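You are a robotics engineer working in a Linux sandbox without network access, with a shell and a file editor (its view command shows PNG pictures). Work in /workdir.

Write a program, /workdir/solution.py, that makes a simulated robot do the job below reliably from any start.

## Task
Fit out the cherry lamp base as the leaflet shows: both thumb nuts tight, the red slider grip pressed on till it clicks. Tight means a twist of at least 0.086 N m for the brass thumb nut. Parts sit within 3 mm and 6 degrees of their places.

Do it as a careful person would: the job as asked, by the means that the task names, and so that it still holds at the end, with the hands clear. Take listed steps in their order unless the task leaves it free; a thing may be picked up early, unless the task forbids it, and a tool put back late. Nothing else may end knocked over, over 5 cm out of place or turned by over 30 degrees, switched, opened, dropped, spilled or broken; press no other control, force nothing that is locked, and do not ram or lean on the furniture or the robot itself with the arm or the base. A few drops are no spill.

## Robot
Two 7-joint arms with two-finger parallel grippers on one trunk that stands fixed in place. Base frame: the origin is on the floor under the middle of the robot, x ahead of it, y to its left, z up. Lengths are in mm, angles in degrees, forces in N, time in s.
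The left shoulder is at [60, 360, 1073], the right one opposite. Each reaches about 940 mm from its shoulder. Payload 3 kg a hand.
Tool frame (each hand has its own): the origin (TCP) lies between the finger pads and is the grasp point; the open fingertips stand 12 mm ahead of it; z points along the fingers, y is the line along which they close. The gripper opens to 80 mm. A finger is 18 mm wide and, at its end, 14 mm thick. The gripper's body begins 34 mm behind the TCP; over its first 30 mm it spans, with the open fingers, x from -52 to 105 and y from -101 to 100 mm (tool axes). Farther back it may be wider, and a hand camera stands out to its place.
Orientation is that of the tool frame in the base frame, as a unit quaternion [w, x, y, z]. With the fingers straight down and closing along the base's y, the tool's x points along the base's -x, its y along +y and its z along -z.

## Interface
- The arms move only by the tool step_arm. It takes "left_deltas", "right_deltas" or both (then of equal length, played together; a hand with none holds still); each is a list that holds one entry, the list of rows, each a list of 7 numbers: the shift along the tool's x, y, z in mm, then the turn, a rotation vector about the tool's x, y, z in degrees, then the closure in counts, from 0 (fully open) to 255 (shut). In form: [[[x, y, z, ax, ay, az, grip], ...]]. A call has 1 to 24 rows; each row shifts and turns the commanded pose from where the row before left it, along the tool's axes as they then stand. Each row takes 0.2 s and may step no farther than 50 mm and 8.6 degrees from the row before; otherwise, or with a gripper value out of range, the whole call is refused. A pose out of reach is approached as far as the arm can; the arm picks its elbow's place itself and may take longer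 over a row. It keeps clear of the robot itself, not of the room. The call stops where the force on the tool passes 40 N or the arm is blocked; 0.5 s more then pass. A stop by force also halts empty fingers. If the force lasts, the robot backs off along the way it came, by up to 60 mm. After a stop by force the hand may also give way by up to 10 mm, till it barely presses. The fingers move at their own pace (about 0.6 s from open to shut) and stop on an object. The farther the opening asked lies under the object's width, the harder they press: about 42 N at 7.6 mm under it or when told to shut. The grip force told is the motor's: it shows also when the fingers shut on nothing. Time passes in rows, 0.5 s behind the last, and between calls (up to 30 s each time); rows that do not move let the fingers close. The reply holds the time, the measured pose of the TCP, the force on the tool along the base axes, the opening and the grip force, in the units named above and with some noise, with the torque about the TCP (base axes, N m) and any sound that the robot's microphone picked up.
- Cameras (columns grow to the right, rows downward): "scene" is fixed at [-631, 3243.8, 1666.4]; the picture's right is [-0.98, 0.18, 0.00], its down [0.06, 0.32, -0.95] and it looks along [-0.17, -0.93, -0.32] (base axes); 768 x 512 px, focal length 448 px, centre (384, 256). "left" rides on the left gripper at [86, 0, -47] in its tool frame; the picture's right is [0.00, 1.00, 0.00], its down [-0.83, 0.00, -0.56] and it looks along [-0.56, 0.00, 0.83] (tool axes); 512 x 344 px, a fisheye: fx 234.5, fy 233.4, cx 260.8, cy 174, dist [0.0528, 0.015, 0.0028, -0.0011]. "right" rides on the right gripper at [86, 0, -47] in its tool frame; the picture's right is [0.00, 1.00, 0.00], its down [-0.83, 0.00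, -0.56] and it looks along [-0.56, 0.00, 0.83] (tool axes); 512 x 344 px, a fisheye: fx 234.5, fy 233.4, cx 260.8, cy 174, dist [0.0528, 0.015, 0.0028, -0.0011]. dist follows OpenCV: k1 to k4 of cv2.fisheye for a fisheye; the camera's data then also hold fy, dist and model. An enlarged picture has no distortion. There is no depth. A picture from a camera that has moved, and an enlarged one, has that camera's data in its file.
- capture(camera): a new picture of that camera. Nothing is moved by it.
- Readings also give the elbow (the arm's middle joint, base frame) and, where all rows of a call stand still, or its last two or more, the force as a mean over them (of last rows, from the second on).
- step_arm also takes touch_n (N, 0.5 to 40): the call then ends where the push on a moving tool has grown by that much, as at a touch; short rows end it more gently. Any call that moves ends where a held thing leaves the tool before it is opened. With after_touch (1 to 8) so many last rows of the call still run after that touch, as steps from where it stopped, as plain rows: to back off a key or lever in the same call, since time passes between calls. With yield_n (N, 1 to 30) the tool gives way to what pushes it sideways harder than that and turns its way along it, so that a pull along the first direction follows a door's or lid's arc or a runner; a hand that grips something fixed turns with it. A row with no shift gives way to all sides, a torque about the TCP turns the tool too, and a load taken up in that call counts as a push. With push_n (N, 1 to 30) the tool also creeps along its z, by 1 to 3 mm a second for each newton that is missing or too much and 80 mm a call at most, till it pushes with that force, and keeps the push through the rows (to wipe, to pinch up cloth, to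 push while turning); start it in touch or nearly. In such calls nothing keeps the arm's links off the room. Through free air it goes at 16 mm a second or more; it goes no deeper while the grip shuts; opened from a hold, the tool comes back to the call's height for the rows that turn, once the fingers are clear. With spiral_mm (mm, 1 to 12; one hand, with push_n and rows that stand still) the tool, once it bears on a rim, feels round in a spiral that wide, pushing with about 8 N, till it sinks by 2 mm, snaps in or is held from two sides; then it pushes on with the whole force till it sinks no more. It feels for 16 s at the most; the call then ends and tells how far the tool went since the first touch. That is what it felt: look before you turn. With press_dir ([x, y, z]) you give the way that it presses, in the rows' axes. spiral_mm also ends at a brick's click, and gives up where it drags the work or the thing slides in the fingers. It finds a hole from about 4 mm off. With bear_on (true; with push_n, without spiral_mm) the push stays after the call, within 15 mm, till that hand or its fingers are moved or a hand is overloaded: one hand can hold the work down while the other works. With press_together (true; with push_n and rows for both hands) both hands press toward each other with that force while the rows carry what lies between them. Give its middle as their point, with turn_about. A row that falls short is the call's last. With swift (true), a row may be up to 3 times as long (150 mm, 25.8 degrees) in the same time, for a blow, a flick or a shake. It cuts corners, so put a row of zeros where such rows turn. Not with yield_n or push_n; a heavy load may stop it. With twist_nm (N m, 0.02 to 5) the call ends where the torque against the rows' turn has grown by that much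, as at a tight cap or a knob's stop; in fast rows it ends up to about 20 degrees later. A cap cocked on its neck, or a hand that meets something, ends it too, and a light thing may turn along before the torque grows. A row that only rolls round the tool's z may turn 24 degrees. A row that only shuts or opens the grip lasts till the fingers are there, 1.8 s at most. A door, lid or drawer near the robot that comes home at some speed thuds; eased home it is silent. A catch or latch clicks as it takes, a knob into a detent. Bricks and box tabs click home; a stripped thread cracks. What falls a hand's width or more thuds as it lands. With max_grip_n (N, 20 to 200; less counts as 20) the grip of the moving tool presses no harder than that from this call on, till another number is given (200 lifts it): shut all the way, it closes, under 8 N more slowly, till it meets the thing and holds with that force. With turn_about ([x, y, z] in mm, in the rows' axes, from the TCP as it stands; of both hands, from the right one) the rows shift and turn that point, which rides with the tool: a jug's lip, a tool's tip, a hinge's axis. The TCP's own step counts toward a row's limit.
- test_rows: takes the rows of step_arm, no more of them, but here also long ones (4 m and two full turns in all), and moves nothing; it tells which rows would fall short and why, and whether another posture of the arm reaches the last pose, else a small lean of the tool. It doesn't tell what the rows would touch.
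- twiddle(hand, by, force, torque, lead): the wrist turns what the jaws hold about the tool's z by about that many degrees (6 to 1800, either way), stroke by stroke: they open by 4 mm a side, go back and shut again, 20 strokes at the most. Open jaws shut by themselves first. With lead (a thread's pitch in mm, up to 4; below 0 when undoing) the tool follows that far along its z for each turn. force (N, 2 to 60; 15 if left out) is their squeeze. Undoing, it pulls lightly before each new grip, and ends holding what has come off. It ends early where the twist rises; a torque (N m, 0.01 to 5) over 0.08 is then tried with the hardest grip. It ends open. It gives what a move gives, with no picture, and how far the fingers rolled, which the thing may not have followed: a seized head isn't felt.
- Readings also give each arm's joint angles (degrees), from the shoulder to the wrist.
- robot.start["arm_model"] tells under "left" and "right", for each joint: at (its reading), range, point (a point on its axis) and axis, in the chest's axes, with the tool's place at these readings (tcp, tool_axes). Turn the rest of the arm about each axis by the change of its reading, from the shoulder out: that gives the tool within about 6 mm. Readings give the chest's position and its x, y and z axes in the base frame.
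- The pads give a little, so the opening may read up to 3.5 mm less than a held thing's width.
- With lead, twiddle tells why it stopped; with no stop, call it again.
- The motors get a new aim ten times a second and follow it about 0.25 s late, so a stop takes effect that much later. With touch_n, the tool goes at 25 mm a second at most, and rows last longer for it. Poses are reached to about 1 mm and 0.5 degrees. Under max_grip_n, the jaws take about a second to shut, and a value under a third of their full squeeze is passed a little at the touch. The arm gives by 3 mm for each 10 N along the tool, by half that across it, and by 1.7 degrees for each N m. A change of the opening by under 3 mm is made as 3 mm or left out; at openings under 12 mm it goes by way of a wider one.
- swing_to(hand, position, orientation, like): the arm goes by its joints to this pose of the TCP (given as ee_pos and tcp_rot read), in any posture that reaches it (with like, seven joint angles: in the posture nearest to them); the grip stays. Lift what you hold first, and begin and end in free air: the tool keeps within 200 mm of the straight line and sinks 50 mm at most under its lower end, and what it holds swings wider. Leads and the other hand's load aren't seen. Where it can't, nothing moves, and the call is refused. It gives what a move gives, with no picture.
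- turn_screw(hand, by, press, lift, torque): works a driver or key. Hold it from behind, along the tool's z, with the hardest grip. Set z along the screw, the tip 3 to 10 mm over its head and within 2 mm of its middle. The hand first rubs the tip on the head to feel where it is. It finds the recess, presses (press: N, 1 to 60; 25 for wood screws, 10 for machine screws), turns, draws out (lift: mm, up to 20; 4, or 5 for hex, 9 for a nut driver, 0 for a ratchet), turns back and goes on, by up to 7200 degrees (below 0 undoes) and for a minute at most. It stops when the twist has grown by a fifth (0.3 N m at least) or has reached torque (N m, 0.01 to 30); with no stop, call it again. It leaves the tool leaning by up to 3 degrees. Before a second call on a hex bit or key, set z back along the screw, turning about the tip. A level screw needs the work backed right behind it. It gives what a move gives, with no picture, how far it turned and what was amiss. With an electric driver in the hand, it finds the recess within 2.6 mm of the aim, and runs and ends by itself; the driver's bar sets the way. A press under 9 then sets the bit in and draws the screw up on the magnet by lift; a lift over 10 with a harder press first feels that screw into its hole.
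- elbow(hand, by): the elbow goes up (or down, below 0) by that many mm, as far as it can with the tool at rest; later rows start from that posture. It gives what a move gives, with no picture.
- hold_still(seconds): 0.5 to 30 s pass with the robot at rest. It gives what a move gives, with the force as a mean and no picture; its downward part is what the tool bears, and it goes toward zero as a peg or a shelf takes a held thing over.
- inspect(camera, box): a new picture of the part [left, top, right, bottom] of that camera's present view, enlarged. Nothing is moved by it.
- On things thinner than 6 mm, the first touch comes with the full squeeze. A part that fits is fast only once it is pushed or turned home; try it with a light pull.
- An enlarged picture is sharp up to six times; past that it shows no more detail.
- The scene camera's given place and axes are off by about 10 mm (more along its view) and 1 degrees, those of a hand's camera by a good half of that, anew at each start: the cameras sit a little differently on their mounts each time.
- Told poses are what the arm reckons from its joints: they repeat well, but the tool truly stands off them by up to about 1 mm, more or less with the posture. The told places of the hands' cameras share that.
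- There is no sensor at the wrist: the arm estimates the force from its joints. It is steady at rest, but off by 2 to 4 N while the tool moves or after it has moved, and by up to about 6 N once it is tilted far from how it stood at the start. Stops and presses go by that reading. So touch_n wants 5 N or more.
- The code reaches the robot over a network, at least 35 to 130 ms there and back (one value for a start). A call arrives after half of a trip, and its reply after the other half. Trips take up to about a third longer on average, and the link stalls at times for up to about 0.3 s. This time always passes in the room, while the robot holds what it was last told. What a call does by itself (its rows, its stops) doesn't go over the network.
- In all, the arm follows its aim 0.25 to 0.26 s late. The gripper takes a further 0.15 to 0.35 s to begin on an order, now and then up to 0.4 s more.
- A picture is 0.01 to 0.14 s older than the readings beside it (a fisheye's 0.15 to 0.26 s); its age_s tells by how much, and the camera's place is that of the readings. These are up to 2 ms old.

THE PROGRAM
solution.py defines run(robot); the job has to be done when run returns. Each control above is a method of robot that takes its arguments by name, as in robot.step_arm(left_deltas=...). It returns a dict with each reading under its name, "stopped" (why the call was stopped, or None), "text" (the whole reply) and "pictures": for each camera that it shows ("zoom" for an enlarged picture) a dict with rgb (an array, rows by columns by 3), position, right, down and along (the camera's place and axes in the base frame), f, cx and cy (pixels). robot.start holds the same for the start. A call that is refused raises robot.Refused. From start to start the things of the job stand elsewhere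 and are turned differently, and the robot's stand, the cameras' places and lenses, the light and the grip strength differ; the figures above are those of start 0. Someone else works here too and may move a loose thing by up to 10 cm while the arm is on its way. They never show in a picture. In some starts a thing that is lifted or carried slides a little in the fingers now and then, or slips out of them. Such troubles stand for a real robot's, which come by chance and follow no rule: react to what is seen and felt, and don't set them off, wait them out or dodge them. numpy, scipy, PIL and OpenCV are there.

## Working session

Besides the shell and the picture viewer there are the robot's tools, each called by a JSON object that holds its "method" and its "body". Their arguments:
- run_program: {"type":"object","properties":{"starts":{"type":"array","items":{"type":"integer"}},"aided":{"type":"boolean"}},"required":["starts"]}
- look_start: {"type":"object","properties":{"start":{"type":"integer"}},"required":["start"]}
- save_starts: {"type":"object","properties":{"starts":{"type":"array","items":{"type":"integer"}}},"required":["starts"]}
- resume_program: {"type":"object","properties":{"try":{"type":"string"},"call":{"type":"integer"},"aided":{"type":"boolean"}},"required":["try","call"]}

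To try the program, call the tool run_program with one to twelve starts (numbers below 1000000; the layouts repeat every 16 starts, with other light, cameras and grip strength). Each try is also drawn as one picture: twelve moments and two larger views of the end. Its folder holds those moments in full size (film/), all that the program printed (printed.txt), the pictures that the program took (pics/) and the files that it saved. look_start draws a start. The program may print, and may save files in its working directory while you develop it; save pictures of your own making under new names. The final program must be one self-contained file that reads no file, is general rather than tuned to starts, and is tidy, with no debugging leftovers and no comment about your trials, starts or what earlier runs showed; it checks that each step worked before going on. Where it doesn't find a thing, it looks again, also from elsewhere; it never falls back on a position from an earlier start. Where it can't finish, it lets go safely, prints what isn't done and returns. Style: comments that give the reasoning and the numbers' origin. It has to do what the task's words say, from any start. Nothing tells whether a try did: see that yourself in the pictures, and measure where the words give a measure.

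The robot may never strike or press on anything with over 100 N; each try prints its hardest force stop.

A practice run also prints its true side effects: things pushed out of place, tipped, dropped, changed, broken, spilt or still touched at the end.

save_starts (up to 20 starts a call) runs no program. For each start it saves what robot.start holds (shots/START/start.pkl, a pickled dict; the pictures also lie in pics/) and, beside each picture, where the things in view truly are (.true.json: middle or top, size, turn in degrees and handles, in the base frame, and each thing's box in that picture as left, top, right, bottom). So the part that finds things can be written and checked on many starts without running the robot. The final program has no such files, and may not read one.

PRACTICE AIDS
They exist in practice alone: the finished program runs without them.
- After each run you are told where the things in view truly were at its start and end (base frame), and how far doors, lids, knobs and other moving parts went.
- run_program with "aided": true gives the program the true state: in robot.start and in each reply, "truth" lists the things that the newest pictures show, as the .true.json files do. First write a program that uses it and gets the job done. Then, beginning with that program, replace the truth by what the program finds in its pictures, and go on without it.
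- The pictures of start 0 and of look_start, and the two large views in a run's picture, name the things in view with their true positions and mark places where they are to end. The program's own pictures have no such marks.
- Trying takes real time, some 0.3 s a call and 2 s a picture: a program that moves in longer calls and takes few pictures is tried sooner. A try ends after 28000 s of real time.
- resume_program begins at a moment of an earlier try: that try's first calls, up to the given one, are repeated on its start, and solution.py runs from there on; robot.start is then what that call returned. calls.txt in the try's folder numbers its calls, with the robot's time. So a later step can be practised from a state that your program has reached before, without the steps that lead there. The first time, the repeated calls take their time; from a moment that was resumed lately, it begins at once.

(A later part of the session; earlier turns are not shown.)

```bash
cd /workdir/dev && sed -n 60,207p p4_room.py && sed -n 1,125p p5_survey.py
```

```text
        return heights

    def spread(self, heights, by, operation=cv2.MORPH_DILATE):
        size = 2 * int(by / self.CELL + 0.5) + 1
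        return cv2.morphologyEx(heights, operation, cv2.getStructuringElement(cv2.MORPH_ELLIPSE, (size, size)))

    def learn(self, clouds):
        """Takes in the points of several stereo pairs."""
        clouds = [cloud[cloud[:, 2] > BENCH_Z + 18] for cloud in clouds]    # lower down, the noise rules
        self.boards = np.zeros(self.SIZE, np.float32)
        while True:
            board = leaning_board(np.concatenate(clouds))
            if board is None:
                break
            pose, stretches = board
            up = np.arange(0, 320, 1.2)
            for x in stretches:
                self.paint(self.boards, apply(pose, np.c_[x + 0 * up, up, 0 * up + 2]))
            clouds = [cloud[(abs(on[:, 2]) > 20) | (abs(on[:, :1] - stretches[::8]).min(1) > 15)]
                      for cloud in clouds for on in [apply(inv(pose), cloud)]]
        trees = [cKDTree(cloud) for cloud in clouds]
        self.clutter = np.zeros(self.SIZE, np.float32)
        for cloud in clouds:        # a point counts where another pair bears it out
            votes = sum(np.isfinite(tree.query(cloud, 4, distance_upper_bound=4)[0][:, -1]) for tree in trees)
            self.paint(self.clutter, cloud[votes >= 2] + (0, 0, 3))

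    def footprint(self, body, margin):
        rows, columns = self.cells(body.tops(5))[0]
        mask = cv2.fillConvexPoly(np.zeros(self.SIZE, np.uint8), cv2.convexHull(np.c_[columns, rows].astype(np.int32)), 1)
        return self.spread(mask, margin) > 0

    def forget(self, body):
        """Takes what stereo made of a known body, stray points included, out of the clutter."""
        self.clutter[self.footprint(body, 10)] = 0
        self.clutter[self.footprint(body, 24) & (self.clutter < min(body.tops()[:, 2].max() - BENCH_Z + 28, 52))] = 0

    def update(self, bodies):
        """Draws the map anew, with these bodies on it."""
        # Stereo sees edges only: the plain faces between them are filled in.
        self.heights = np.maximum(self.spread(self.clutter, 16, cv2.MORPH_CLOSE), self.boards)
        for body in bodies:
            self.paint(self.heights, body.tops())
        self.heights[:, :int((BENCH_END - self.CORNER[1]) / self.CELL)] = 2000
        self.grown = [self.spread(self.heights, margin) for margin in MARGINS]

    def ground(self, bodies):
        """A function that tells how high these bodies, or the bench, stand under points."""
        heights = np.zeros(self.SIZE, np.float32)
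        for body in bodies:
            self.paint(heights, body.tops())
        return lambda points: BENCH_Z + heights[self.cells(points)[0]]

    def clearance(self, poses, opening, load=()):
        """For each pose of a hand, the largest of the margins that it keeps; -1 if none."""
        fingers = finger_points(opening)
        points = np.r_[fingers, np.reshape(load, (-1, 3)), HAND]
        # The fingertips are meant to come down close over what the part rests on.
        share = np.r_[np.zeros(len(fingers)), np.ones(len(points) - len(fingers))]
        kept = np.full(len(poses), -1.0)
        for i, pose in enumerate(poses):
            cells, z = self.cells(apply(pose, points))
            for margin, grown in zip(MARGINS, self.grown):
                if (z < grown[cells] + np.maximum(share * margin, 0.9)).any():
                    break
                kept[i] = margin
        return kept

    def other(self, arm):
        return self.arms[self.arms[0] is arm]

    def wall_gap(self, arm, joints):
        centres, radii = arm.chain.balls(joints)
        return (apply(inv(self.bench.pose), centres)[..., 1] - BENCH_END - radii).min(1)

    def arm_gap(self, arm, joints):
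        """For each posture, the least room between this arm and the other, hands included."""
        def balls(arm, joints):
            centres, radii = arm.chain.balls(joints)
            hand = arm.chain.forward(joints)[0] @ (0, 0, -70, 1)
            return np.concatenate([centres, hand[:, None, :3]], 1), np.r_[radii, 125]
        other = self.other(arm)
        (mine, radii), (others, _) = balls(arm, joints), balls(other, other.joints[None])
        return (norm(mine[:, :, None] - others[0], axis=-1) - radii[:, None] - radii).min((1, 2))

    def postures(self, arm, *stages):
        """Joints for each pose of the first stage, from which the arm can go on to those of the others.

        The elbow stays straight up unless a joint's limit or the wall is in the way. NaN where none serves.
        """
        result = np.full((len(stages[0]), 7), np.nan)
        left = np.ones(len(result), bool)
        for elbow in (0, 25, -25, 50, -50):
            some = np.flatnonzero(left)
            for poses in stages[::-1]:
                if len(some):
                    joints, reached, within = arm.chain.solve(np.asarray(poses)[some], elbow)
                    left[some[~reached]] &= elbow != 0
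                    sound = reached & within & (self.wall_gap(arm, joints) > 6)
                    some, joints = some[sound], joints[sound]
            if len(some):
                result[some], left[some] = joints, False
        return result

    def reaches(self, arm, poses):
        return np.isfinite(self.postures(arm, poses)[:, 0])

    def travel(self, arm, target, over=0.0):
        """Swings to a pose, or `over` it: straight, else over the top, else by way of the bench's front."""
        def high(pose):
            return raised(pose, max(HIGH - pose[2, 3], 0))

        def front(pose):
            place = apply(self.bench.pose, (-130, 0, 240))
            place[:2] += 0.15 * (arm.chain.shoulder - place)[:2]
            return frame(place, pose[:3, :3])
        start, goal, best = arm.pose, backed(target, over), None
        last = self.postures(arm, [goal], [target])[0]
        for route in ([goal], [high(start), goal], [high(goal), goal], [high(start), high(goal), goal],
                      [high(start), front(start), front(goal), high(goal), goal]):
            route = [b for a, b in zip([start] + route, route) if abs(a - b).max() > 1e-6] or [goal]
            stops = np.r_[self.postures(arm, route[:-1]), [last]]
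            if np.isnan(stops).any():
                continue
            path = np.concatenate([np.linspace(a, b, int(abs(b - a).max() / 1.5) + 2)
                                   for a, b in zip([arm.joints, *stops], stops)])
            room = np.min([self.clearance(arm.chain.forward(path)[0], arm.opening, arm.load),
                           self.wall_gap(arm, path), self.arm_gap(arm, path) - 10], axis=0)
            if best is None or room.min() > best[0]:
                best = room.min(), route, stops
            if room.min() >= min(MARGINS[-1], room[0], room[-1]) > 0:
                break
        else:
            if best is None or best[0] < min(2, room[0]):
                raise Trouble(f"the {arm.name} arm has no clear way to {goal[:3, 3].round()}")
        for pose, joints in zip(*best[1:]):
            stopped = arm.swing(pose, joints)
            if stopped:
                raise Trouble(f"the {arm.name} arm was stopped on its way: {stopped}")

    def park(self, arm):
        """Draws an arm back before its own shoulder, as far outward as the wall allows."""
        side = np.sign(arm.chain.shoulder[1])
        goals = [hand_down(arm.chain.shoulder * (1, 1, 0) + (330, side * out, 1080)) for out in (150, 75, 0, -75, -150)]
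        hand_gap = apply(inv(self.bench.pose), np.array(goals)[:, :3, 3])[:, 1] - BENCH_END - 110
        gap = np.nan_to_num(np.minimum(self.wall_gap(arm, self.postures(arm, goals)), hand_gap), nan=-1e3)
        goal = goals[np.minimum(gap, 40).argmax()]
        if norm(goal[:3, 3] - arm.pose[:3, 3]) > 80:
            self.travel(arm, goal)

# ------------------------------------------------------------------------------ the kit

HOVER = 65.0        # this far over a grasp, the part lies in the middle of the camera's picture
SEEN = 0.32         # of a body's edges; in the right place they reach 0.4 to 0.8, elsewhere 0.25 at most
FOUND = 0.47        # of a fallen part's edges; chance reaches about 0.43, the part itself 0.5 to 0.8
LEVEL = (3, 3, 0.3, 0.05, 0.05, 3)      # spread of a pose that is known to stand level


def plain(red, blue):
    return abs(red) < 0.2 and abs(blue) < 0.25


LEANS = np.unique(np.outer((-1, 1), (0, 5, 8, 10, 12, 14, 17, 20, 24, 28, 33, 40, 47, 52, 57, 62, 70, 80, 90, 110, 132, 140, 147, 180)))
# The tool's pose in the part's frame, the part's width there, and whether it will do for fitting the part.
Grasp = namedtuple("Grasp", "tool width cost fits")


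def pinch(axes, width, length, bounds, tip, spare=False):
    """The grasps on two opposite faces, `width` apart, `length` long and between the heights `bounds`.

    The faces stand upright across y of `axes`, a frame on the part, and the camera looks along its x.
    The fingertips come down to the height `tip`; from the side or from below, as on a fallen part, the
    pads aim at the faces' middle. Grasps higher up or off the middle hold less well. On a narrow part the
    hand may be rolled a little, which lifts one end of its wide body. Such grasps, and a `spare` pinch,
    only serve to bring the part to where it can be taken better.
    """
    slides = [0, 2.5, 5] + [0.3 * length] * (length > 25) + [0.5 * length] * (length > 20)
    options = {(side * slide, 0) for slide in slides for side in (-1, 1)} | ({(0, 5), (0, -5)} if width < 20 else set())
    grasps = []
    for (slide, roll), lean in product(sorted(options), LEANS):
        face = np.stack(np.meshgrid(np.unique((slide + np.arange(-12, 13)).clip(-length / 2, length / 2)),
                                    0, np.arange(*bounds, 0.5)), -1)[0]
        if abs(lean) < 50:
            height, lifts = tip + 4 * np.cos(np.radians(lean)) + 8 * np.sin(np.radians(abs(lean))), (0, 2.5, 5, 8)
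        else:
            height, lifts = np.mean(bounds), (-7, -3.5, 0, 3.5, 7)
        for lift in lifts:
            tool = nudge((slide, 0, height + lift, roll, 0, 0)) @ hand_down((0, 0, 0), 0, lean) @ frame((0, 0, -8))
            x, _, z = np.moveaxis(apply(inv(tool), face), -1, 0)
            if ((abs(x) <= 7) & (z > -6) & (z < 11)).sum(1).max() >= 6:     # 3 mm of the face bear on the pads
                cost = 0.5 * np.sqrt(abs(slide)) + 0.5 * abs(roll) + (0.8 if abs(lean) < 50 else 0.2) * abs(lift)
                fits = not (spare or slide or roll or lift > 2.5 or abs(lean) > 20)
                grasps.append(Grasp(axes @ tool, width, cost + 3 * spare, fits))
    return grasps


class Part(Body):
    """A part of the kit.

    `seat` is its place in the lamp base's frame. From `mouth` over that on it can catch on something,
    and the hand brings it to `drop` over it. Turns by `step` about its upright axis leave it as it was.
    `colour` judges log(red / green) and log(blue / green), the mat being grey.
    """

    def __init__(self, name, shape, grasps, seat, mouth, drop=0.0, step=180, colour=plain, rest=0.0, squeeze=30):
        super().__init__(shape)
        self.name, self.grasps, self.seat, self.mouth, self.drop = name, grasps, frame(seat), mouth, drop
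        self.colour, self.rest, self.squeeze = colour, rest, squeeze
        self.round = step < 180
        self.turns = np.array([flat(0, 0, 0, yaw) for yaw in range(0, 360, step)])
        self.height = shape.tops()[:, 2].max()
        self.size = np.r_[np.ptp(shape.tops()[:, :2], axis=0), self.height]
        self.done = False
        self.left_at = None     # where a hand last had it or touched it
        self.misses = []        # places where a closer look did not find it

    def spread(self, spread):
        return np.array(spread, float) * (1, 1, 1, 1, 1, 1e-3 if self.round else 1)

    def lose(self):
        self.misses.append(self.pose[:3, 3])
        self.pose = None

    def missed(self, pose):
        return sum(norm(place - pose[:3, 3]) < 10 for place in self.misses)

    def settled(self, pose, yaw):
        """A pose found in the pictures, freed of what can only be the fit's error. Round parts face `yaw`."""
        middle = frame((0, 0, self.height / 2))
        if self.name == "thumb nut" and tilt_of(pose) > 90:     # its two ends are alike
            pose = pose @ middle @ frame(axes=turn((180, 0, 0))) @ inv(middle)
        if np.radians(tilt_of(pose)) * abs(self.shape.tops()[:, :2]).max() < 1.5:
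            pose = flat(*(pose @ middle)[:3, 3], yaw if self.round else yaw_of(pose)) @ inv(middle)
        elif self.round:        # turned so that its y axis, along which the fingers close, is level
            pose = pose @ flat(0, 0, 0, np.degrees(np.arctan2(pose[2, 1], pose[2, 0])))
        gap = Body(self.shape, pose).outline(0)[:, 2].min() - BENCH_Z
        return raised(pose, -gap) if gap < 3 else pose


def kit():
    """The parts in the leaflet's order. The thin-walled ones are held more gently."""
    along, across = np.eye(4), flat(0, 0, 0, 90)

    def block(length, width, bounds, tip):
        return pinch(along, width, length, bounds, tip) + pinch(across, length, width, bounds, tip)

    def fallen(length, width, height):
        """By top and bottom, for a small part that has fallen on its side."""
        return pinch(frame((0, 0, height / 2), turn((90, 0, 0))), height, length,
                     (-width / 2, width / 2), 1.5 - width / 2, spare=True)

    def nut(side):
        """A nut is screwed on about the tool's axis, so the hand must stand upright on it."""
        grasps = [grasp._replace(fits=grasp.fits and tilt_of(grasp.tool) > 179)
                  for grasp in pinch(along, 15.8, 0, (0, 10.7), 1.2) + fallen(10, 15.8, 10.7)]
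        return Part("thumb nut", nut_shape(), grasps, (side * STUD_X, 0, 7.8), 4.2, drop=4.2, step=15, squeeze=44,
                    colour=lambda red, blue: blue < -0.08 and red - blue > 0.12 and red < 0.45)
    return [
        # The liner sinks deeper than the fingers may go: it is let go with the tips 1.7 mm over the base.
        Part("pocket liner", liner_shape(), block(67.0, 42.6, (0, 26.5), 18.0), (0, 0, -30), 30, drop=13.7,
             colour=lambda red, blue: blue - red > 0.22),
        Part("dimmer module", module_shape(),
             block(56.0, 24.1, (21.8, 30.8), 23.5) + pinch(along, 32.2, 56.2, (0, 19.5), 10, spare=True),
             (0, 0, -21.8), 20),
        Part("dimmer insert", insert_shape(), block(66.8, 34.4, (0, 9.9), 2.0), (0, 0, 0.5), 10),
        # The plate is taken by its top step, as its full width leaves the open jaws no play, or at the end
        # of the arm's reach by the bar beside its window. The tips stay 1.4 mm over its lowest step.
        Part("switch plate", plate_shape(),
             pinch(along, 61.5, 100, (2, 7.5), 3.3)
             + [grasp for x in (-44.5, 44.5) for grasp in pinch(flat(x, 0, 0, 90), 20.5, 18, (2, 7.5), 3.3, spare=True)],
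             (0, 0, 0), 13, drop=1.2, rest=PLATE_REST),
        nut(-1), nut(1),
        Part("slider grip", grip_shape(), block(11.9, 26.7, (0, 12.7), 2.5) + fallen(11.9, 26.7, 12.7), (0, 0, 11), 6,
             squeeze=44, colour=lambda red, blue: red > 0.2 and blue > -0.2),
```

```bash
cd /workdir/dev && cat p6_plan.py
```

```text
# ------------------------------------------------------------------------------ planning

# Near the bench, the camera touches at a lean of 38 to its side, the gripper's body at 52 to the other.
LEAN_LIMITS = (-48, 35)
FACES = [frame(axes=turn(way)) for way in ((0, 0, 0), (0, 90, 0), (0, -90, 0), (90, 0, 0), (-90, 0, 0), (180, 0, 0))]
# The part is taken at `pose` and brought to `goal`, which is its seat if the way is `final`.
Way = namedtuple("Way", "merit arm grasp pose goal final")


def joined(first, second):
    """The merit of a way whose ends have these merits: the worse one counts most."""
    return np.minimum(first, second) + 0.2 * (first + second)


def quarters(pose):
    """By how many quarter turns a part is off upright."""
    return round(tilt_of(pose) / 90)


def landing(part, tool):
    """The face on which a part, held at `tool`, is best set down, as the pose in which it then rests.

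    Also the turn by which it will be off that pose as it is let go. None if it can't be set down.
    """
    across = tool[:3, 1]
    for face in FACES:
        up = face[2, :3]
        ahead = np.cross(across, up)
        lean = np.degrees(np.arctan2(tool[:3, 2] @ ahead, -tool[:3, 2] @ up))
        off = lean - np.clip(lean, *LEAN_LIMITS)
        tips_at = np.degrees(np.arctan2(abs(ahead) @ part.size, abs(up) @ part.size))
        if abs(across @ up) < 0.3 and abs(off) <= min(0.6 * tips_at, 26 if up[2] > 0.5 else 10):
            return face, frame(axes=turn(off * across))
    return None


def grounded(part, pose, tool=None):
    """The pose at the height at which the part, or the fingers that hold it, come down on z = 0."""
    points = Body(part.shape, pose).outline(0)
    if tool is not None:
        points = np.r_[points, apply(pose @ tool, finger_points(40)) - (0, 0, 1.2)]
    return raised(pose, -points[:, 2].min())


def toppled(part, pose):
    """The pose in which a part comes to rest on the bench, when it is let go a little off level."""
    face = max(FACES, key=lambda face: face[2, :3] @ pose[2, :3])
    return raised(grounded(part, flat(*pose[:2, 3], 0, yaw_of(pose @ inv(face))) @ face), BENCH_Z)


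class Planner:
    """Chooses arm and grasp such that the hand has room both where a part is and where it goes."""

    def __init__(self, survey):
        self.survey, self.room = survey, survey.room
        self.shunned = []       # poses of a hand at which something went wrong

    def grazes(self, part, grasp, hand):
        """Whether the open hand, on its way down, would meet the part itself."""
        points = apply(grasp.tool, np.r_[finger_points(jaws_for(grasp.width)), HAND])
        points = points[norm(points, axis=1) < 90]
        up = (grasp.tool @ inv(hand) @ upright(hand))[:3, 2]
        return part.shape.hides(points, points + HOVER * up, -1.8).any()

    def rate(self, arm, part, poses, grasps, enough=np.inf):
        """The merit of each grasp on the part at each pose: 10 at best, -inf where it can't be had.

        Clearance counts most, then an upright hand; from the robot's side the camera has the best
        light. The costly tests stop once `enough` grasps have passed them. No `part` is given where
        the hand holds it already.
        """
        tools, widths, costs, _ = (np.array(column * len(poses)) for column in zip(*grasps))
        hands = np.repeat(poses, len(grasps), 0) @ tools
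        lean = 180 - tilt_of(hands)
        merit = -0.1 * lean - 1.2 * (lean > 4.5) - 0.4 * hands[:, :2, 0] @ self.room.bench.pose[:2, 0] - costs
        for hand in self.shunned:
            merit -= 1.5 * (norm((hands - hand)[:, :3] * (45, 45, 45, 1), axis=(1, 2)) < 30)
        merit[(lean > 52) | (abs(hands[:, 2, 1]) > 0.65)] = -np.inf
        for width in set(widths):
            some = np.isfinite(merit) & (widths == width)
            kept = self.room.clearance(hands[some], jaws_for(width))
            merit[some] += np.where(kept >= 0, 11 - 11 / kept.clip(0.75), -np.inf)
        order = np.argsort(-merit)[:np.isfinite(merit).sum()]
        passed = []
        while len(order) and len(passed) < enough:
            some, order = order[:150], order[150:]
            reached = np.isfinite(self.room.postures(arm, backed(hands[some], HOVER), hands[some])[:, 0])
            passed += [i for i in some[reached] if not (part and self.grazes(part, grasps[i % len(grasps)], hands[i]))]
        return np.where(np.isin(np.arange(len(merit)), passed), merit, -np.inf).reshape(len(poses), -1)

    def spots(self, part):
        """Roomy places on the mat; at each, poses 15 degrees apart."""
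        room = self.room
        free = ndimage.distance_transform_edt(room.heights < 1) * room.CELL
        places = apply(room.bench.pose, list(product(range(-140, 131, 10), range(-220, 271, 10), (0,))))
        gaps = free[room.cells(places)[0]] - norm(part.size) / 2
        chosen = []
        for place, gap in sorted(zip(places, gaps), key=lambda pair: -pair[1]):
            if (gap > 6 or not chosen) and len(chosen) < 14 and all(norm(place - other) > 50 for other in chosen):
                chosen.append(place)
        return np.array([flat(*place, yaw) for place in chosen for yaw in range(0, 360, 15)])

    def at_seat(self, arm, part, seat):
        """The grasps with which the arm can fit the part, the best first, each as a way without a start."""
        grasps = [grasp for grasp in part.grasps if grasp.fits]
        goals = seat @ part.turns
        merits = self.rate(arm, part, goals, grasps)
        if part.name == "thumb nut":        # the hand goes on to turn it by 120 degrees
            merits = np.min([np.roll(merits, steps, 0) for steps in (0, 4, 8)], axis=0)
        return [Way(column.max(), arm, grasp, None, goals[column.argmax()], True)
                for grasp, column in zip(grasps, merits.T) if column.max() > -np.inf]

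    def onward(self, part, rest, spots, endings):
        """How well the part could be taken on, if it were to rest so at each of the spots."""
        merit = np.full(len(spots), -np.inf)
        if quarters(rest) == 0:
            ways = [way for arm in self.survey.arms for way in [way for way in endings if way.arm is arm][:3]]
        else:       # the plainest grasps that bring it a quarter turn nearer to upright
            points = np.r_[finger_points(40), HAND]
            grasps = [grasp for grasp in part.grasps if (rest @ grasp.tool)[2, 2] < -0.6 and abs((rest @ grasp.tool)[2, 1]) < 0.05]
            grasps = [grasp for grasp in grasps for lands in [landing(part, grasp.tool)]
                      if lands and quarters(lands[0]) < quarters(rest) and apply(rest @ grasp.tool, points)[:, 2].min() > 1]
            ways = [Way(10, arm, grasp, None, None, False)
                    for arm in self.survey.arms for grasp in sorted(grasps, key=lambda grasp: grasp.cost)[:4]]
        for way in ways:
            merits = self.rate(way.arm, part, spots @ rest, [way.grasp])[:, 0]
            if quarters(rest) == 0:
                merits = merits.reshape(-1, len(part.turns), 24 // len(part.turns))
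                merits = np.broadcast_to(merits.max(1, keepdims=True), merits.shape).ravel()
            merit = np.maximum(merit, joined(merits, way.merit))
        return merit

    def change_overs(self, part, endings):
        """Ways to set the part down where, or how, it can be taken better."""
        spots, poses, onwards = self.spots(part), part.pose @ part.turns, {}
        options = [(grasp, *lands) for grasp in part.grasps for lands in [landing(part, grasp.tool)] if lands]
        for left in range(quarters(part.pose) + 2):
            some = [option for option in options if quarters(option[1]) == left]
            ways = []
            for arm in self.survey.arms if some else ():
                here = self.rate(arm, part, poses, [grasp for grasp, _, _ in some], enough=100)
                for i in np.argsort(-here.max(0))[:min(10, np.isfinite(here.max(0)).sum())]:
                    grasp, face, off = some[i]
                    if id(face) not in onwards:
                        onwards[id(face)] = self.onward(part, grounded(part, face), spots, endings)
                    onward, goals = onwards[id(face)], spots @ grounded(part, face @ off, grasp.tool)
                    merits = np.minimum(joined(here[:, i].max(), self.rate(arm, part, goals, [grasp])[:, 0]), onward)
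                    merits += 0.1 * (onward - tilt_of(face @ off @ inv(face))) - 3 - 6 * left
                    fall = goals[0, 2, 3] - (spots[0] @ grounded(part, face @ off))[2, 3]
                    merits -= 0.3 * fall + 0.003 * norm((spots - part.pose)[:, :2, 3], axis=1)
                    ways.append(Way(merits.max(), arm, grasp, poses[here[:, i].argmax()], goals[merits.argmax()], False))
            yield from ways
            if any(way.merit > -3 - 6 * left for way in ways):
                return

    def endings(self, part):
        self.room.update(self.survey.bodies(part))
        seat = raised(self.survey.base.pose @ part.seat, part.drop)
        endings = sorted((way for arm in self.survey.arms for way in self.at_seat(arm, part, seat)),
                         key=lambda way: -way.merit)
        if not endings:
            raise Trouble(f"no hand has the room and the reach to fit the {part.name}")
        return endings

    def plan(self, part):
        """The way to the part's seat or, where no grasp serves at both ends, to a place to change over."""
        endings, poses, ways = self.endings(part), part.pose @ part.turns, []
        for arm in self.survey.arms:
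            mine = [ending for ending in endings if ending.arm is arm]
            if mine and tilt_of(part.pose) < 4:
                here = self.rate(arm, part, poses, [ending.grasp for ending in mine])
                ways += [ending._replace(merit=joined(column.max(), ending.merit), pose=poses[column.argmax()])
                         for ending, column in zip(mine, here.T)]
        if not any(way.merit > 1.1 * joined(10, endings[0].merit) - 4.5 for way in ways):
            ways += self.change_overs(part, endings)
        way = max(ways, key=lambda way: way.merit, default=None)
        if way is None or way.merit == -np.inf:
            return None
        log('plan', part.name, way.arm.name, 'merit', round(way.merit, 1), 'w', way.grasp.width, 'cost', way.grasp.cost, 'at', way.grasp.tool[:3, 3].round(), 'leans', *[round(180 - tilt_of(p @ way.grasp.tool)) for p in (way.pose, way.goal)], 'yaws', *[round(yaw_of(p @ way.grasp.tool @ np.diag([-1., 1, -1, 1]))) for p in (way.pose, way.goal)], 'clear', self.room.clearance([way.pose @ way.grasp.tool, way.goal @ way.grasp.tool], jaws_for(way.grasp.width)), 'elbow', self.room.postures(way.arm, [way.pose @ way.grasp.tool, way.goal @ way.grasp.tool])[:, 2], 'to', 'seat' if way.final else (way.goal[:2, 3].round(), round(tilt_of(way.goal))))
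        return way

    def resting_place(self, arm, part):
        """A pose on a free place in which the arm can let go of the part as it holds it now."""
        self.room.update(self.survey.bodies(part))
        grasp = Grasp(inv(arm.held), arm.opening, 0, False)
        lands = landing(part, grasp.tool)
        if lands:
            goals = self.spots(part) @ grounded(part, lands[0] @ lands[1], grasp.tool)
            merits = self.rate(arm, None, goals, [grasp])[:, 0] - 0.003 * norm((goals - arm.pose)[:, :2, 3], axis=1)
            if merits.max() > -np.inf:
                return goals[merits.argmax()]
        raise Trouble(f"there is no free place for the {part.name}")
```

```bash
cd /workdir/dev && cat p7_job.py
```

```text
# ------------------------------------------------------------------------------ handling

TOUCH = 8.0         # N; the arm's estimate of the force is off by up to 6
STEP = 1.5          # of a descent by feel
HELD_BACK = 1.5     # a free arm lands within 1 mm of its aim; held back this far, it presses with 4 N
# The fits have 0.8 to 1.2 mm of play, so these shifts in the hand's x and y cover 2 mm around the aim.
SEARCH = ((0, 0), (0.9, 0), (-0.9, 0), (0, 0.9), (0, -0.9), (0.9, 0.9), (-0.9, -0.9), (0.9, -0.9), (-0.9, 0.9),
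          (2, 0), (-2, 0), (0, 1.8), (0, -1.8))
# Spreads of a held part's pose about the pads: x level and along them, y from pad to pad, z up.
JUST_GRIPPED = (0.4, 0.8, 0.4, 0.4, 0.6, 1.0)
SHIFTED = (4.0, 0.8, 0.4, 0.4, 0.6, 1.0)        # moved on the bench while the hand came down; needs clear proof
CARRIED = (0.25, 0.2, 3.0, 0.3, 4.0, 0.4)       # it can slide down or swing about the pads
PITCH = 0.7         # of the studs' M4 thread; a nut runs down in six turns
TIGHTEN = 0.12      # N m; the task's 0.086 with room for the error of the wrist's estimate
ATTEMPTS = 8        # for each part


class Job:
    """Fits the parts one after the other."""

    def __init__(self, link, parts):
        self.link, self.parts = link, parts
        self.arms = [Arm(link, name) for name in ("left", "right")]
        self.survey = Survey(self.arms, parts)
        self.room, self.base = self.survey.room, self.survey.base
        self.planner = Planner(self.survey)
        self.trying = []        # the poses of a hand that the present step counts on

    def fitted(self):
        return [part for part in self.parts if part.done]

    def off_seat(self, part, pose):
        """How far a pose is beside the seat and over it, and by how much it is turned from it."""
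        off = inv(self.base.pose @ part.seat) @ pose
        turned = tilt_of(off) if part.round else min(norm(turn_vector(axes)) for axes in (off @ part.turns)[:, :3, :3])
        return norm(off[:2, 3]), off[2, 3], turned

    def in_place(self, part, pose):
        """The task allows 3 mm and 6 degrees; the rest is for the error of the measurement."""
        beside, over, turned = self.off_seat(part, pose)
        return np.hypot(beside, over) < 2.5 and turned < 4

    # Looking

    def sight(self, arm, part):
        """Takes a close look at a part that lies free; says whether it is there."""
        view = arm.zoom_on(part.outline(12))
        pivot = frame(part.pose[:3, 3])
        seen = Pivoted(part.shape, pivot, inv(pivot) @ part.pose)
        support = Fit([view], [(seen, part.spread(LEVEL))], self.survey.bodies(part)).search()
        log('sight', part.name, round(support, 2), six(inv(pivot) @ seen.pose), view=view, bodies=[seen])
        found = Body(part.shape, seen.pose @ seen.inner)
        # A glare can take the colour from brass, so edges that leave no doubt are enough.
        if support < (SEEN if self.survey.coloured_like(part, found, [view]) else 0.55):
            return False
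        part.pose = found.pose
        return True

    def look_at_load(self, arm, part, spread):
        """Measures how the part sits between the pads; says whether it was seen there.

        One picture tells little about depth, so the fit may only move the part as it can have moved.
        """
        if not arm.holding:
            raise Trouble(f"the {part.name} has slipped out of the fingers")
        view = arm.zoom_on(Body(part.shape, arm.pose @ arm.held).outline(6), most=344)
        pads = upright(view.tool @ frame((0, 0, 8)))
        fits = []
        for allowed in [spread] + [SHIFTED] * (spread is JUST_GRIPPED):
            seen = Pivoted(part.shape, pads, inv(pads) @ view.tool @ arm.held)
            fits.append((Fit([view], [(seen, part.spread(allowed))]).search(), seen))
        support, seen = fits[0]
        if fits[-1][0] > support + 0.08 and norm((fits[-1][1].pose - pads)[:3, 3]) > 2.5:
            support, seen = fits[-1]
        log('load', part.name, round(support, 2), six(inv(pads) @ seen.pose), arm.opening, *(['WIDE' if seen is fits[1][1] else 'w', round(fits[1][0] - fits[0][0], 2), six(inv(pads) @ fits[1][1].pose)[0]] if len(fits) > 1 else []), view=view, bodies=[seen])
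        if support > SEEN:
            arm.hold(part, inv(view.tool) @ seen.pose @ seen.inner)
        return support > SEEN

    def check_load(self, arm, part):
        if not self.look_at_load(arm, part, CARRIED):
            raise Trouble(f"the {part.name} does not sit in the fingers as it should")

    def look_at_base(self, arm, part):
        """Measures the base from over the seat, where the arm's own errors are those of the fitting."""
        view = arm.zoom_on(self.survey.base_middle(), most=300)
        screens = [*self.fitted(), Body(part.shape, self.base.pose @ part.seat if arm.held is None else arm.pose @ arm.held)]
        seen = Body(self.base.shape, self.base.pose)
        support = Fit([view], [(seen, (1.5, 1.5, 0.05, 0.02, 0.02, 0.6))], screens).search()
        if support < 0.45:
            support = Fit([view], [(seen, (6, 6, 0.05, 0.02, 0.02, 3))], screens).search()
        log('base', round(support, 2), six(inv(self.base.pose) @ seen.pose), view=view, bodies=[seen], screens=screens + [seen])
        if support < SEEN:
            self.survey.stale = True
            raise Trouble("the lamp base is not where it was")
        self.survey.move_base(seen.pose)

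    def look_at_stem(self, arm, part):
        """The slider's stem shares the module's play on the studs; returns where it is on the base."""
        stem = Body(stem_shape(), self.base.pose)
        view = arm.zoom_on(stem.outline(8))
        support = Fit([view], [(stem, (0.8, 0.8, 0.2, 0.02, 0.02, 0.3))], [Body(part.shape, arm.pose @ arm.held)]).search()
        log('stem', round(support, 2), six(inv(self.base.pose) @ stem.pose), view=view, bodies=[stem])
        return frame((inv(self.base.pose) @ stem.pose)[:3, 3] * (1, 1, 0) * (support > 0.4))

    def seated(self, arm, part):
        """Whether the pictures show the part in its seat; fitting it may have shifted the light base."""
        self.look_at_base(arm, part)
        seen = Body(part.shape, self.base.pose @ part.seat)
        view = arm.zoom_on(seen.outline(8), most=344)
        others = [self.base, *self.fitted()]
        support = Fit([view], [(seen, part.spread((0.7, 0.7, 2, 1.5, 1.5, 1.5)))], others).search()
        log('check', part.name, round(support, 2), six(inv(self.base.pose @ part.seat) @ seen.pose), self.survey.coloured_like(part, seen, [view]), view=view, bodies=[seen], screens=others + [seen])
        part.pose = seen.pose if support > SEEN and self.in_place(part, seen.pose) else None
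        return part.pose is not None

    # Moving

    def rise(self, arm, by=HOVER):
        """Draws the hand up, the first stretch with care: what it holds may be hooked on something."""
        start = arm.pose
        stopped = arm.line(backed(start, 14), 5, touch_n=1.5 * TOUCH) or arm.line(backed(start, by), 12)
        if stopped:
            self.let_go(arm)
            raise Trouble(f"the {arm.name} hand was stopped on its way up: {stopped}")

    def feel_down(self, arm, goal, mouth):
        """Lowers the hand to `goal`, the last stretch step by step; returns how far above it stuck.

        The told pose shows a touch far sooner than the estimated force. Above `mouth` the hand is
        still free, and its aim is corrected by what it missed the last step by.
        """
        up = upright(goal)[:3, 2]

        def miss(height):
            return (arm.pose - backed(goal, height))[:3, 3]
        heights = np.arange(0, mouth + 2.5 * STEP, STEP)[::-1]
        if miss(heights[0]) @ up < 25 or not arm.line(backed(goal, heights[0] + 20), 12, touch_n=TOUCH):
            arm.line(backed(goal, heights[0] + STEP), 5, touch_n=TOUCH)
        bias, lags = np.zeros(3), []
        for height in heights:
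            missed, free = miss(height + STEP), height + STEP > mouth
            lags.append(round(missed @ up, 1))
            if missed @ up - free * bias @ up > HELD_BACK * (1 + free) or (arm.held is not None and not arm.holding):
                break
            bias -= 0.5 * free * missed
            arm.line(frame(bias) @ backed(goal, height))
        log('down', miss(0).round(1), arm.reading('force'), *lags)
        return miss(0) @ up

    def tips_over_seat(self, arm, part, height):
        """The hand's pose, turned as it is, with the fingertips (12 mm ahead of the TCP) that high over the seat."""
        place = apply(self.base.pose @ part.seat, (0, 0, height + 12))
        return hand_down(place, yaw_of(arm.aim @ hand_down((0, 0, 0))))

    def ease(self, arm):
        """Takes any downward push off the hand: fingertips that slide on a thin rim under load catch hard."""
        push = (arm.pose - arm.aim)[2, 3]
        if push > 0:
            arm.line(raised(arm.aim, push + 0.5))

    def let_go(self, arm):
        self.ease(arm)
        arm.open_to(jaws_for(arm.opening))
        arm.hold(None, None)

    def hover(self, arm, hand, width):
        """Brings an empty hand over a pose, open for a part of that width."""
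        self.room.update(self.survey.bodies())
        self.room.park(self.room.other(arm))
        arm.open_to(jaws_for(width))
        self.room.travel(arm, hand, HOVER)

    def approach(self, part):
        """Brings a hand over the part, wherever that lies by now. Returns the way planned for it."""
        for _ in range(4):
            self.survey.locate(part)
            way = self.planner.plan(part)
            if way is None:
                part.lose()
                raise Trouble(f"no hand has the room and the reach to take the {part.name}")
            part.pose = way.pose
            self.trying = [way.pose @ way.grasp.tool]
            self.hover(way.arm, way.pose @ way.grasp.tool, way.grasp.width)
            if not self.sight(way.arm, part):
                part.lose()
            elif norm((part.pose - way.pose)[:3, 3]) < 3:
                return way
        raise Trouble(f"the {part.name} is never where it was seen")

    def pick(self, part):
        way = self.approach(part)
        arm, grasp, pose = way.arm, way.grasp, part.pose
        part.pose, part.left_at = None, pose[:3, 3]
        short = self.feel_down(arm, pose @ grasp.tool, 0)
        if short > 2:
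            raise Trouble(f"the fingers landed {short:.0f} mm too high at the {part.name}")
        self.ease(arm)
        arm.open_to(0, max_grip_n=part.squeeze)
        log('closed', arm.opening, grasp.width, arm.reading('grasp_force'))
        if abs(arm.opening - grasp.width + 1) > 3:      # the pads give a little
            raise Trouble(f"the fingers closed to {arm.opening:.1f} mm on the {part.name}, not to {grasp.width}")
        held = inv(arm.pose) @ pose
        held[1, 3] -= apply(held, grasp.tool[:3, 3])[1]     # the closing fingers have centred it
        arm.gripped = arm.opening
        arm.hold(part, held)
        self.look_at_load(arm, part, JUST_GRIPPED)      # it may be hidden here; it is checked again later
        self.room.update(self.survey.bodies())
        self.rise(arm)
        return way

    def carry(self, arm, part, goal):
        """Brings the part in the hand over `goal`."""
        self.trying = [goal @ inv(arm.held)]
        self.room.travel(arm, goal @ inv(arm.held), HOVER)

    def put_down(self, arm, part, goal):
        short = self.feel_down(arm, raised(goal @ inv(arm.held), -0.3), 3)
        # Which way up a part has landed is checked by a new search, once it should be upright.
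        sure = arm.holding and short < 2 and (tilt_of(goal) < 6 or quarters(goal))
        part.pose = toppled(part, goal) if sure else None
        self.let_go(arm)
        self.rise(arm)

    def bring(self, part):
        """Gets the part over its seat. Returns the arm, and the pose on the base to lower it to."""
        for _ in range(6):
            way = self.pick(part)
            on_base = inv(self.base.pose) @ way.goal
            self.carry(way.arm, part, way.goal)
            self.check_load(way.arm, part)
            if way.final:
                self.look_at_base(way.arm, part)
                return way.arm, on_base
            self.put_down(way.arm, part, way.goal)
        raise Trouble(f"no grasp on the {part.name} leaves room at its seat")

    def insert(self, arm, part, on_base, taken):
        """Lowers the part till `taken` says that it has gone in, trying round about the aim."""
        for x, y in SEARCH:
            hand = self.base.pose @ on_base @ inv(arm.held)
            across = hand[:3, 1]
            if taken(frame(x * np.cross(across, (0, 0, 1)) + y * across) @ hand):
                return
            arm.line(raised(arm.pose, 6), 3)
            self.check_load(arm, part)      # the touch may have tipped it
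        raise Trouble(f"the {part.name} does not go into its place")

    # The three kinds of fitting

    def lay_in(self, arm, part, on_base):
        """A part that catches on anything does so 8 mm or more over its seat."""
        if part.name == "switch plate":     # it has to pass the studs and the insert, which has play of its own
            insert = inv(self.base.pose) @ self.fitted()[-1].pose
            on_base = flat(*0.5 * insert[:2, 3], 0, 0.5 * wrap(yaw_of(insert), 180)) @ on_base
        self.insert(arm, part, on_base, lambda hand: self.feel_down(arm, hand, part.mouth - part.drop) < 4)
        self.let_go(arm)

    def screw_on(self, arm, part, on_base):
        def caught(hand):
            """Turns the nut on the stud's tip. Once the thread has taken it, it resists a light pull."""
            self.feel_down(arm, raised(hand, -1.7), 1.7)        # the arm's give makes 4 N of the 1.7 mm
            end = arm.aim @ arm.held @ flat(0, 0, 0, -120) @ inv(arm.held)
            arm.line(end)
            touch = arm.pose
            arm.line(raised(touch, 3), 2)       # about 5 N; at 11 the base begins to tip
            lifted = (arm.pose - touch)[2, 3]
            log('pull', round(lifted, 1), arm.reading('force'))
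            if lifted < 1.2:
                arm.line(raised(end, 1.7))
            return lifted < 1.2
        self.insert(arm, part, on_base, caught)
        self.twiddle(arm, part, 90, 15)
        arm.hold(None, None)
        self.run_down(arm, part, part.mouth - PITCH / 2)

    def twiddle(self, arm, part, by, squeeze):
        """Turns the nut. Where the hand strays meanwhile, the light base goes with it."""
        start = arm.pose
        rolled, stopped = arm.twiddle(by, squeeze)
        self.survey.move_base(frame((arm.pose - start)[:3, 3] * (1, 1, 0)) @ self.base.pose)
        log('twiddle', rolled, stopped, (arm.pose - start)[:2, 3].round(1), (arm.pose - self.base.pose @ part.seat)[:3, 3].round(1))
        if stopped and "twist" not in stopped:
            raise Trouble(f"the {part.name} was lost while turning it: {stopped}")
        return rolled, stopped

    def run_down(self, arm, part, over):
        """Screws down a nut that stands `over` its seat between the open fingers, and tightens it."""
        due, stops = over / PITCH * 360, 0
        # The twist is a noisy estimate. Two stops count once the turns are made, four in a row before.
        while stops < (2 if due < 180 else 4):
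            if due < -3 * 360:
                raise Trouble(f"the {part.name} turns on without getting tight")
            # The fingertips sweep over the insert, whose top is 2.6 mm up the seated nut. They are kept
            # 5 mm up the nut, and set anew for each call, as the hand's height wanders by a millimetre.
            self.feel_down(arm, self.tips_over_seat(arm, part, max(due, 0) / 360 * PITCH + 5), 0)
            rolled, stopped = self.twiddle(arm, part, *((min(720, due - 120), 15) if due > 240 else (240, 40)))
            due -= max(rolled, 10)
            stops = stops + 1 if stopped else stops * (due < 180)
        # A last stroke with the hardest grip: the pads only slip at well over the twist asked for.
        arm.open_to(0, max_grip_n=part.squeeze)
        arm.rows([(0, 0, 0, 0, 0, 4)] * 8)
        log('stroke', arm.opening, arm.reading('grasp_force'))
        self.let_go(arm)

    def press(self, arm):
        """Pushes straight down till the click; push fits go home under 25 N or less."""
        start = arm.pose
        for depth in np.arange(2, 23, 2):       # the arm gives by 1 mm for each 1.7 N
            if self.link.clicked or arm.reading("force")[2] > 32 or arm.line(raised(start, -depth), 1):
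                break
        log('press', depth, self.link.clicked, arm.reading('force'), (arm.pose - start)[:3, 3].round(1))
        arm.line(start, 5)

    def snap_on(self, arm, part, on_base):
        on_base = self.look_at_stem(arm, part) @ on_base
        self.link.clicked = False
        self.insert(arm, part, on_base, lambda hand: self.feel_down(arm, raised(hand, 1.5), part.mouth - 1.5) < 2)
        self.press(arm)
        self.let_go(arm)
        if not self.link.clicked:       # it has slid up between the pads
            self.rise(arm, 25)
            self.press_on_top(arm, part)

    def press_on_top(self, arm, part):
        """Presses the grip home with the tips of the shut fingers, which stand over it."""
        arm.open_to(0)
        self.feel_down(arm, self.tips_over_seat(arm, part, part.height), part.mouth)
        self.press(arm)
        if not self.link.clicked:
            raise Trouble(f"the {part.name} has not clicked")

    def go_on_with(self, part, over):
        """Finishes a nut or the grip that is found on its stud or stem already. Returns the arm."""
        way = self.planner.endings(part)[0]
        self.trying = [way.goal @ way.grasp.tool]
        self.hover(way.arm, way.goal @ way.grasp.tool, way.grasp.width)
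        self.look_at_base(way.arm, part)
        part.pose = None
        if part.name == "thumb nut":
            self.run_down(way.arm, part, np.clip(over, 0, part.mouth))
        elif not self.link.clicked:
            self.press_on_top(way.arm, part)
        return way.arm

    def fit(self, part):
        self.survey.locate(part)
        finish = {"thumb nut": self.screw_on, "slider grip": self.snap_on}.get(part.name)
        beside, over, turned = self.off_seat(part, part.pose)
        if not finish and self.in_place(part, part.pose):
            return
        # Within 7 mm of the seat there is no room beside the stud or stem: the part is on it.
        if finish and beside < 7 and over < part.mouth + 1 and turned < 10:
            arm = self.go_on_with(part, over)
        else:
            arm, on_base = self.bring(part)
            (finish or self.lay_in)(arm, part, on_base)
        part.left_at = apply(self.base.pose, part.seat[:3, 3])
        self.rise(arm)
        if not self.seated(arm, part):
            raise Trouble(f"the {part.name} is not seen to sit in its place")

    def free_hands(self, part):
        """After a setback: sets down what a hand still holds, and lifts the hands clear."""
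        for arm in self.arms:
            if arm.holding:
                if arm.pose[2, 3] < HIGH - 60:
                    self.rise(arm, 50)
                goal = self.planner.resting_place(arm, part)
                self.carry(arm, part, goal)
                self.put_down(arm, part, goal)
            elif arm.pose[2, 3] < HIGH - 60:
                self.let_go(arm)
                self.rise(arm)
            arm.hold(None, None)

    def work(self):
        """Returns at the first part that will not go on, since the later ones would cover its place."""
        for part in [part for part in self.parts if not part.done]:
            self.link.clicked = False
            for attempts_left in range(ATTEMPTS, -1, -1):
                try:
                    self.free_hands(part)
                    if attempts_left:
                        self.fit(part)
                        part.done = True
                        checkpoint(self, part.name)
                        break
                except Trouble as trouble:
                    print(f"Setback: {trouble}.")
                    checkpoint(self, f'TROUBLE {trouble}')
                    self.planner.shunned += self.trying
                    self.trying = []
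            if not part.done:
                return
            self.planner.shunned = []

    def leave(self):
        """Clears the hands from the work. A part for which no place was found is let go just over what is below."""
        for arm in self.arms:
            if arm.holding:
                arm.line(raised(arm.pose, BENCH_Z - arm.pose[2, 3]), 5, touch_n=TOUCH)
                self.let_go(arm)
                self.rise(arm)
        self.room.update(self.survey.bodies())
        for arm in self.arms:
            self.room.park(arm)


def run(robot):
    parts = kit()
    try:
        job = Job(Link(robot), parts)
        job.work()
        job.leave()
    except Trouble as trouble:
        print(f"Stopped: {trouble}.")
    missing = [part.name for part in parts if not part.done]
    print(f"Not done: {', '.join(missing)}." if missing else "The lamp base is fitted out.")
```

```bash
cd /workdir/dev && cat x_log.py x_hunt.py build.sh t13.py t_hunt0.py lib.py; ls ../runs/041_start66 ../runs/041_start65; ls ../shots | head -50
```

```text
# ---- development logging
import pickle
np.set_printoptions(suppress=True,linewidth=200,precision=2)
LOG={'n':0,'link':None}
def six(p): return np.r_[p[:3,3],turn_vector(p[:3,:3])].round(2)
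def log(*a,view=None,bodies=(),screens=None):
    if view is not None:
        LOG['n']+=1; k=1
        im=np.ascontiguousarray((255*(view.rgb[...,::-1]/255)**0.7).astype(np.uint8))
        for b in bodies:
            p=apply(b.pose,b.edges(view.pose[:3,3])); p=p[view.sees(p[:,::2],bodies if screens is None else screens).all(1)]
            for q in view.project(p): cv2.polylines(im,[(q[1:4]*16).astype(np.int32)],False,(0,255,0),1,cv2.LINE_AA,4)
        cv2.imwrite(f"o{LOG['n']:03d}_{a[0]}.jpg",im[::-1,::-1])
        pickle.dump(dict(data=view.data,opening=view.opening,error=view.arm.camera_error,mount=view.arm.camera_mount,poses=[b.pose for b in bodies],what=a[:2]),open(f"o{LOG['n']:03d}_{a[0]}.pkl",'wb'))
        a=a+(f"#{LOG['n']}",)
    with open('log.txt','a') as f: print(f"[{LOG['link'].last['clock']:.0f} c{LOG['link'].calls}]" if LOG['link'] else '',*a,file=f)
_call=Link.call
def _logged(self,tool,**k):
    LOG['link']=self; self.calls=getattr(self,'calls',0)+1
    r=_call(self,tool,**k)
    t=r.get('text','')
    if r.get('heard'): log('   HEARD:',r['heard'])
    if r.get('stopped') and 'twist' not in r['stopped']: log('   STOP:',tool,r['stopped'][:90])
    return r
Link.call=_logged

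class _P(pickle.Pickler):
    def persistent_id(self,o):
        if LOG['link'] is not None and o is LOG['link'].robot: return ('robot',)
        if isinstance(o,type) and globals().get(o.__name__) is o and o.__module__==Link.__module__: return ('g',o.__name__)
        if type(o).__name__=='function' and o.__module__==Link.__module__: return ('f',o.__name__)
        return None
def checkpoint(job,name=''):
    with open(f"state_c{job.link.calls}.pkl",'wb') as f: _P(f).dump(job)
    log('checkpoint',name)
def restore(robot,path):
    class U(pickle.Unpickler):
        def persistent_load(self,p):
            return robot if p[0]=='robot' else globals().get(p[1])
    job=U(open(path,'rb')).load()
    for old,new in zip(job.parts,kit()):
        keep={k:getattr(old,k) for k in ('pose','done','misses','left_at') if hasattr(old,k)}
        old.__class__=new.__class__; old.__dict__.update(new.__dict__); old.__dict__.update(keep)
    job.link.last=robot.start; LOG['link']=job.link
    return job

_look_round=Survey.look_round
def _lr(self,place):
    views=_look_round(self,place)
    LOG['h']=LOG.get('h',0)+1
    with open(f"hunt{LOG['h']}.pkl",'wb') as f: _P(f).dump((self,views,place))
    return views
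Survey.look_round=_lr
#!/bin/bash
# usage: build.sh [extra.py ...]   (extra files are appended: test code)
cd /workdir/dev
cat p1_shapes.py > ../solution.py
for f in p2_vision.py p3_arm.py p4_room.py p5_survey.py p6_plan.py p7_job.py "$@"; do [ -f $f ] && { echo >> ../solution.py; cat $f >> ../solution.py; }; done
python -c "import ast;ast.parse(open('/workdir/solution.py').read())" && wc -l ../solution.py
from t_hunt0 import *
ims=[]
for s in map(int,sys.argv[2:]):
    job=load(sorted(glob.glob(f'/workdir/runs/{int(sys.argv[1]):03d}_start{s}/state_c*.pkl'),key=lambda f:int(f.split('_c')[-1][:-4]))[0])
    for a in job.arms:
        v=a.finger_view; keep=a.camera_error
        f=Fit([],[],camera=(.01,)*6,finger_views=[v]); f.refine(4)
        print(s,a.name,six(keep),round(f.support[-1],2))
        a.camera_error=keep
        ims.append(overlay(v,[v.fingers()],[]) if 0 else None)
        im=np.ascontiguousarray((255*(v.rgb[...,::-1]/255)**0.6).astype(np.uint8))
        b=v.fingers()
        for q in v.project(apply(b.pose,np.array(b.shape.pieces))): cv2.polylines(im,[(q[1:4]*16).astype(np.int32)],False,(0,255,0),1,cv2.LINE_AA,4)
        ims[-1]=im[::-1,::-1].copy()
cv2.imwrite('v.png',mont(ims,2,(760,532),[str(i) for i in range(len(ims))]))
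from lib import *
def load(path):
    class U(pickle.Unpickler):
        def persistent_load(self,p): return None if p[0]=='robot' else globals().get(p[1])
    return U(open(path,'rb')).load()
if sys.argv[0].endswith('t_hunt0.py'):
    sv,views,part,truth=load('/workdir/runs/035_start1/drop1.pkl')
    print(truth)
import pickle,numpy as np,sys,cv2,glob,subprocess
sys.path.insert(0,'/workdir/dev')
from mont import mont
src=''.join(open('/workdir/dev/'+f).read()+'\n' for f in ('p1_shapes.py','p2_vision.py','p3_arm.py','p4_room.py','p5_survey.py','p6_plan.py','p7_job.py','x_log.py'))
__name__='sol'
exec(compile(src,'sol','exec'),globals())
class R: start=None
def overlay(view,bodies,screens=None):
    im=np.ascontiguousarray((255*(view.rgb[...,::-1]/255)**0.7).astype(np.uint8))
    for b in bodies:
        p=apply(b.pose,b.edges(view.pose[:3,3])); p=p[view.sees(p[:,::2],bodies if screens is None else screens).all(1)]
        for q in view.project(p): cv2.polylines(im,[(q[1:4]*16).astype(np.int32)],False,(0,255,0),1,cv2.LINE_AA,4)
    return im[::-1,::-1]
class A: pass
def lv(run,n):
    f=glob.glob(f'/workdir/runs/{run:03d}_*/o{n:03d}_*.pkl')[0]; d=pickle.load(open(f,'rb'))
    a=A(); a.camera_error=d['error']; a.camera_mount=d['mount']
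    return View(d['data'],a,d['opening']),d
log=lambda *a,**k:print(*a)
../runs/041_start65:
calls.txt
film.png
log.txt
o001_sight.jpg
o001_sight.pkl
o002_load.jpg
o002_load.pkl
o003_load.jpg
o003_load.pkl
o004_base.jpg
o004_base.pkl
o005_base.jpg
o005_base.pkl
o006_check.jpg
o006_check.pkl
o007_sight.jpg
o007_sight.pkl
o008_load.jpg
o008_load.pkl
o009_load.jpg
o009_load.pkl
o010_base.jpg
o010_base.pkl
o011_base.jpg
o011_base.pkl
o012_check.jpg
o012_check.pkl
o013_sight.jpg
o013_sight.pkl
o014_load.jpg
o014_load.pkl
o015_load.jpg
o015_load.pkl
o016_base.jpg
o016_base.pkl
o017_base.jpg
o017_base.pkl
o018_check.jpg
o018_check.pkl
o019_sight.jpg
o019_sight.pkl
o020_load.jpg
o020_load.pkl
o021_load.jpg
o021_load.pkl
o022_base.jpg
o022_base.pkl
o023_base.jpg
o023_base.pkl
o024_check.jpg
o024_check.pkl
o025_sight.jpg
o025_sight.pkl
o026_load.jpg
o026_load.pkl
o027_load.jpg
o027_load.pkl
o028_base.jpg
o028_base.pkl
o029_base.jpg
o029_base.pkl
o030_check.jpg
o030_check.pkl
o031_sight.jpg
o031_sight.pkl
o032_load.jpg
o032_load.pkl
o033_load.jpg
o033_load.pkl
o034_base.jpg
o034_base.pkl
o035_base.jpg
o035_base.pkl
o036_check.jpg
o036_check.pkl
o037_sight.jpg
o037_sight.pkl
o038_load.jpg
o038_load.pkl
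o039_load.jpg
o039_load.pkl
o040_base.jpg
o040_base.pkl
o041_stem.jpg
o041_stem.pkl
o042_base.jpg
o042_base.pkl
o043_check.jpg
o043_check.pkl
o044_sight.jpg
o044_sight.pkl
o045_load.jpg
o045_load.pkl
o046_load.jpg
o046_load.pkl
o047_base.jpg
o047_base.pkl
o048_base.jpg
o048_base.pkl
o049_check.jpg
o049_check.pkl
printed.txt
solution.py
state_c136.pkl
state_c174.pkl
state_c212.pkl
state_c273.pkl
state_c334.pkl
state_c93.pkl

../runs/041_start66:
calls.txt
film.png
log.txt
o001_sight.jpg
o001_sight.pkl
o002_sight.jpg
o002_sight.pkl
printed.txt
solution.py
state_c1011.pkl
state_c1200.pkl
state_c1390.pkl
state_c254.pkl
state_c443.pkl
state_c632.pkl
state_c64.pkl
state_c822.pkl
0
1
10
11
12
13
14
15
2
3
4
5
6
7
8
9
```

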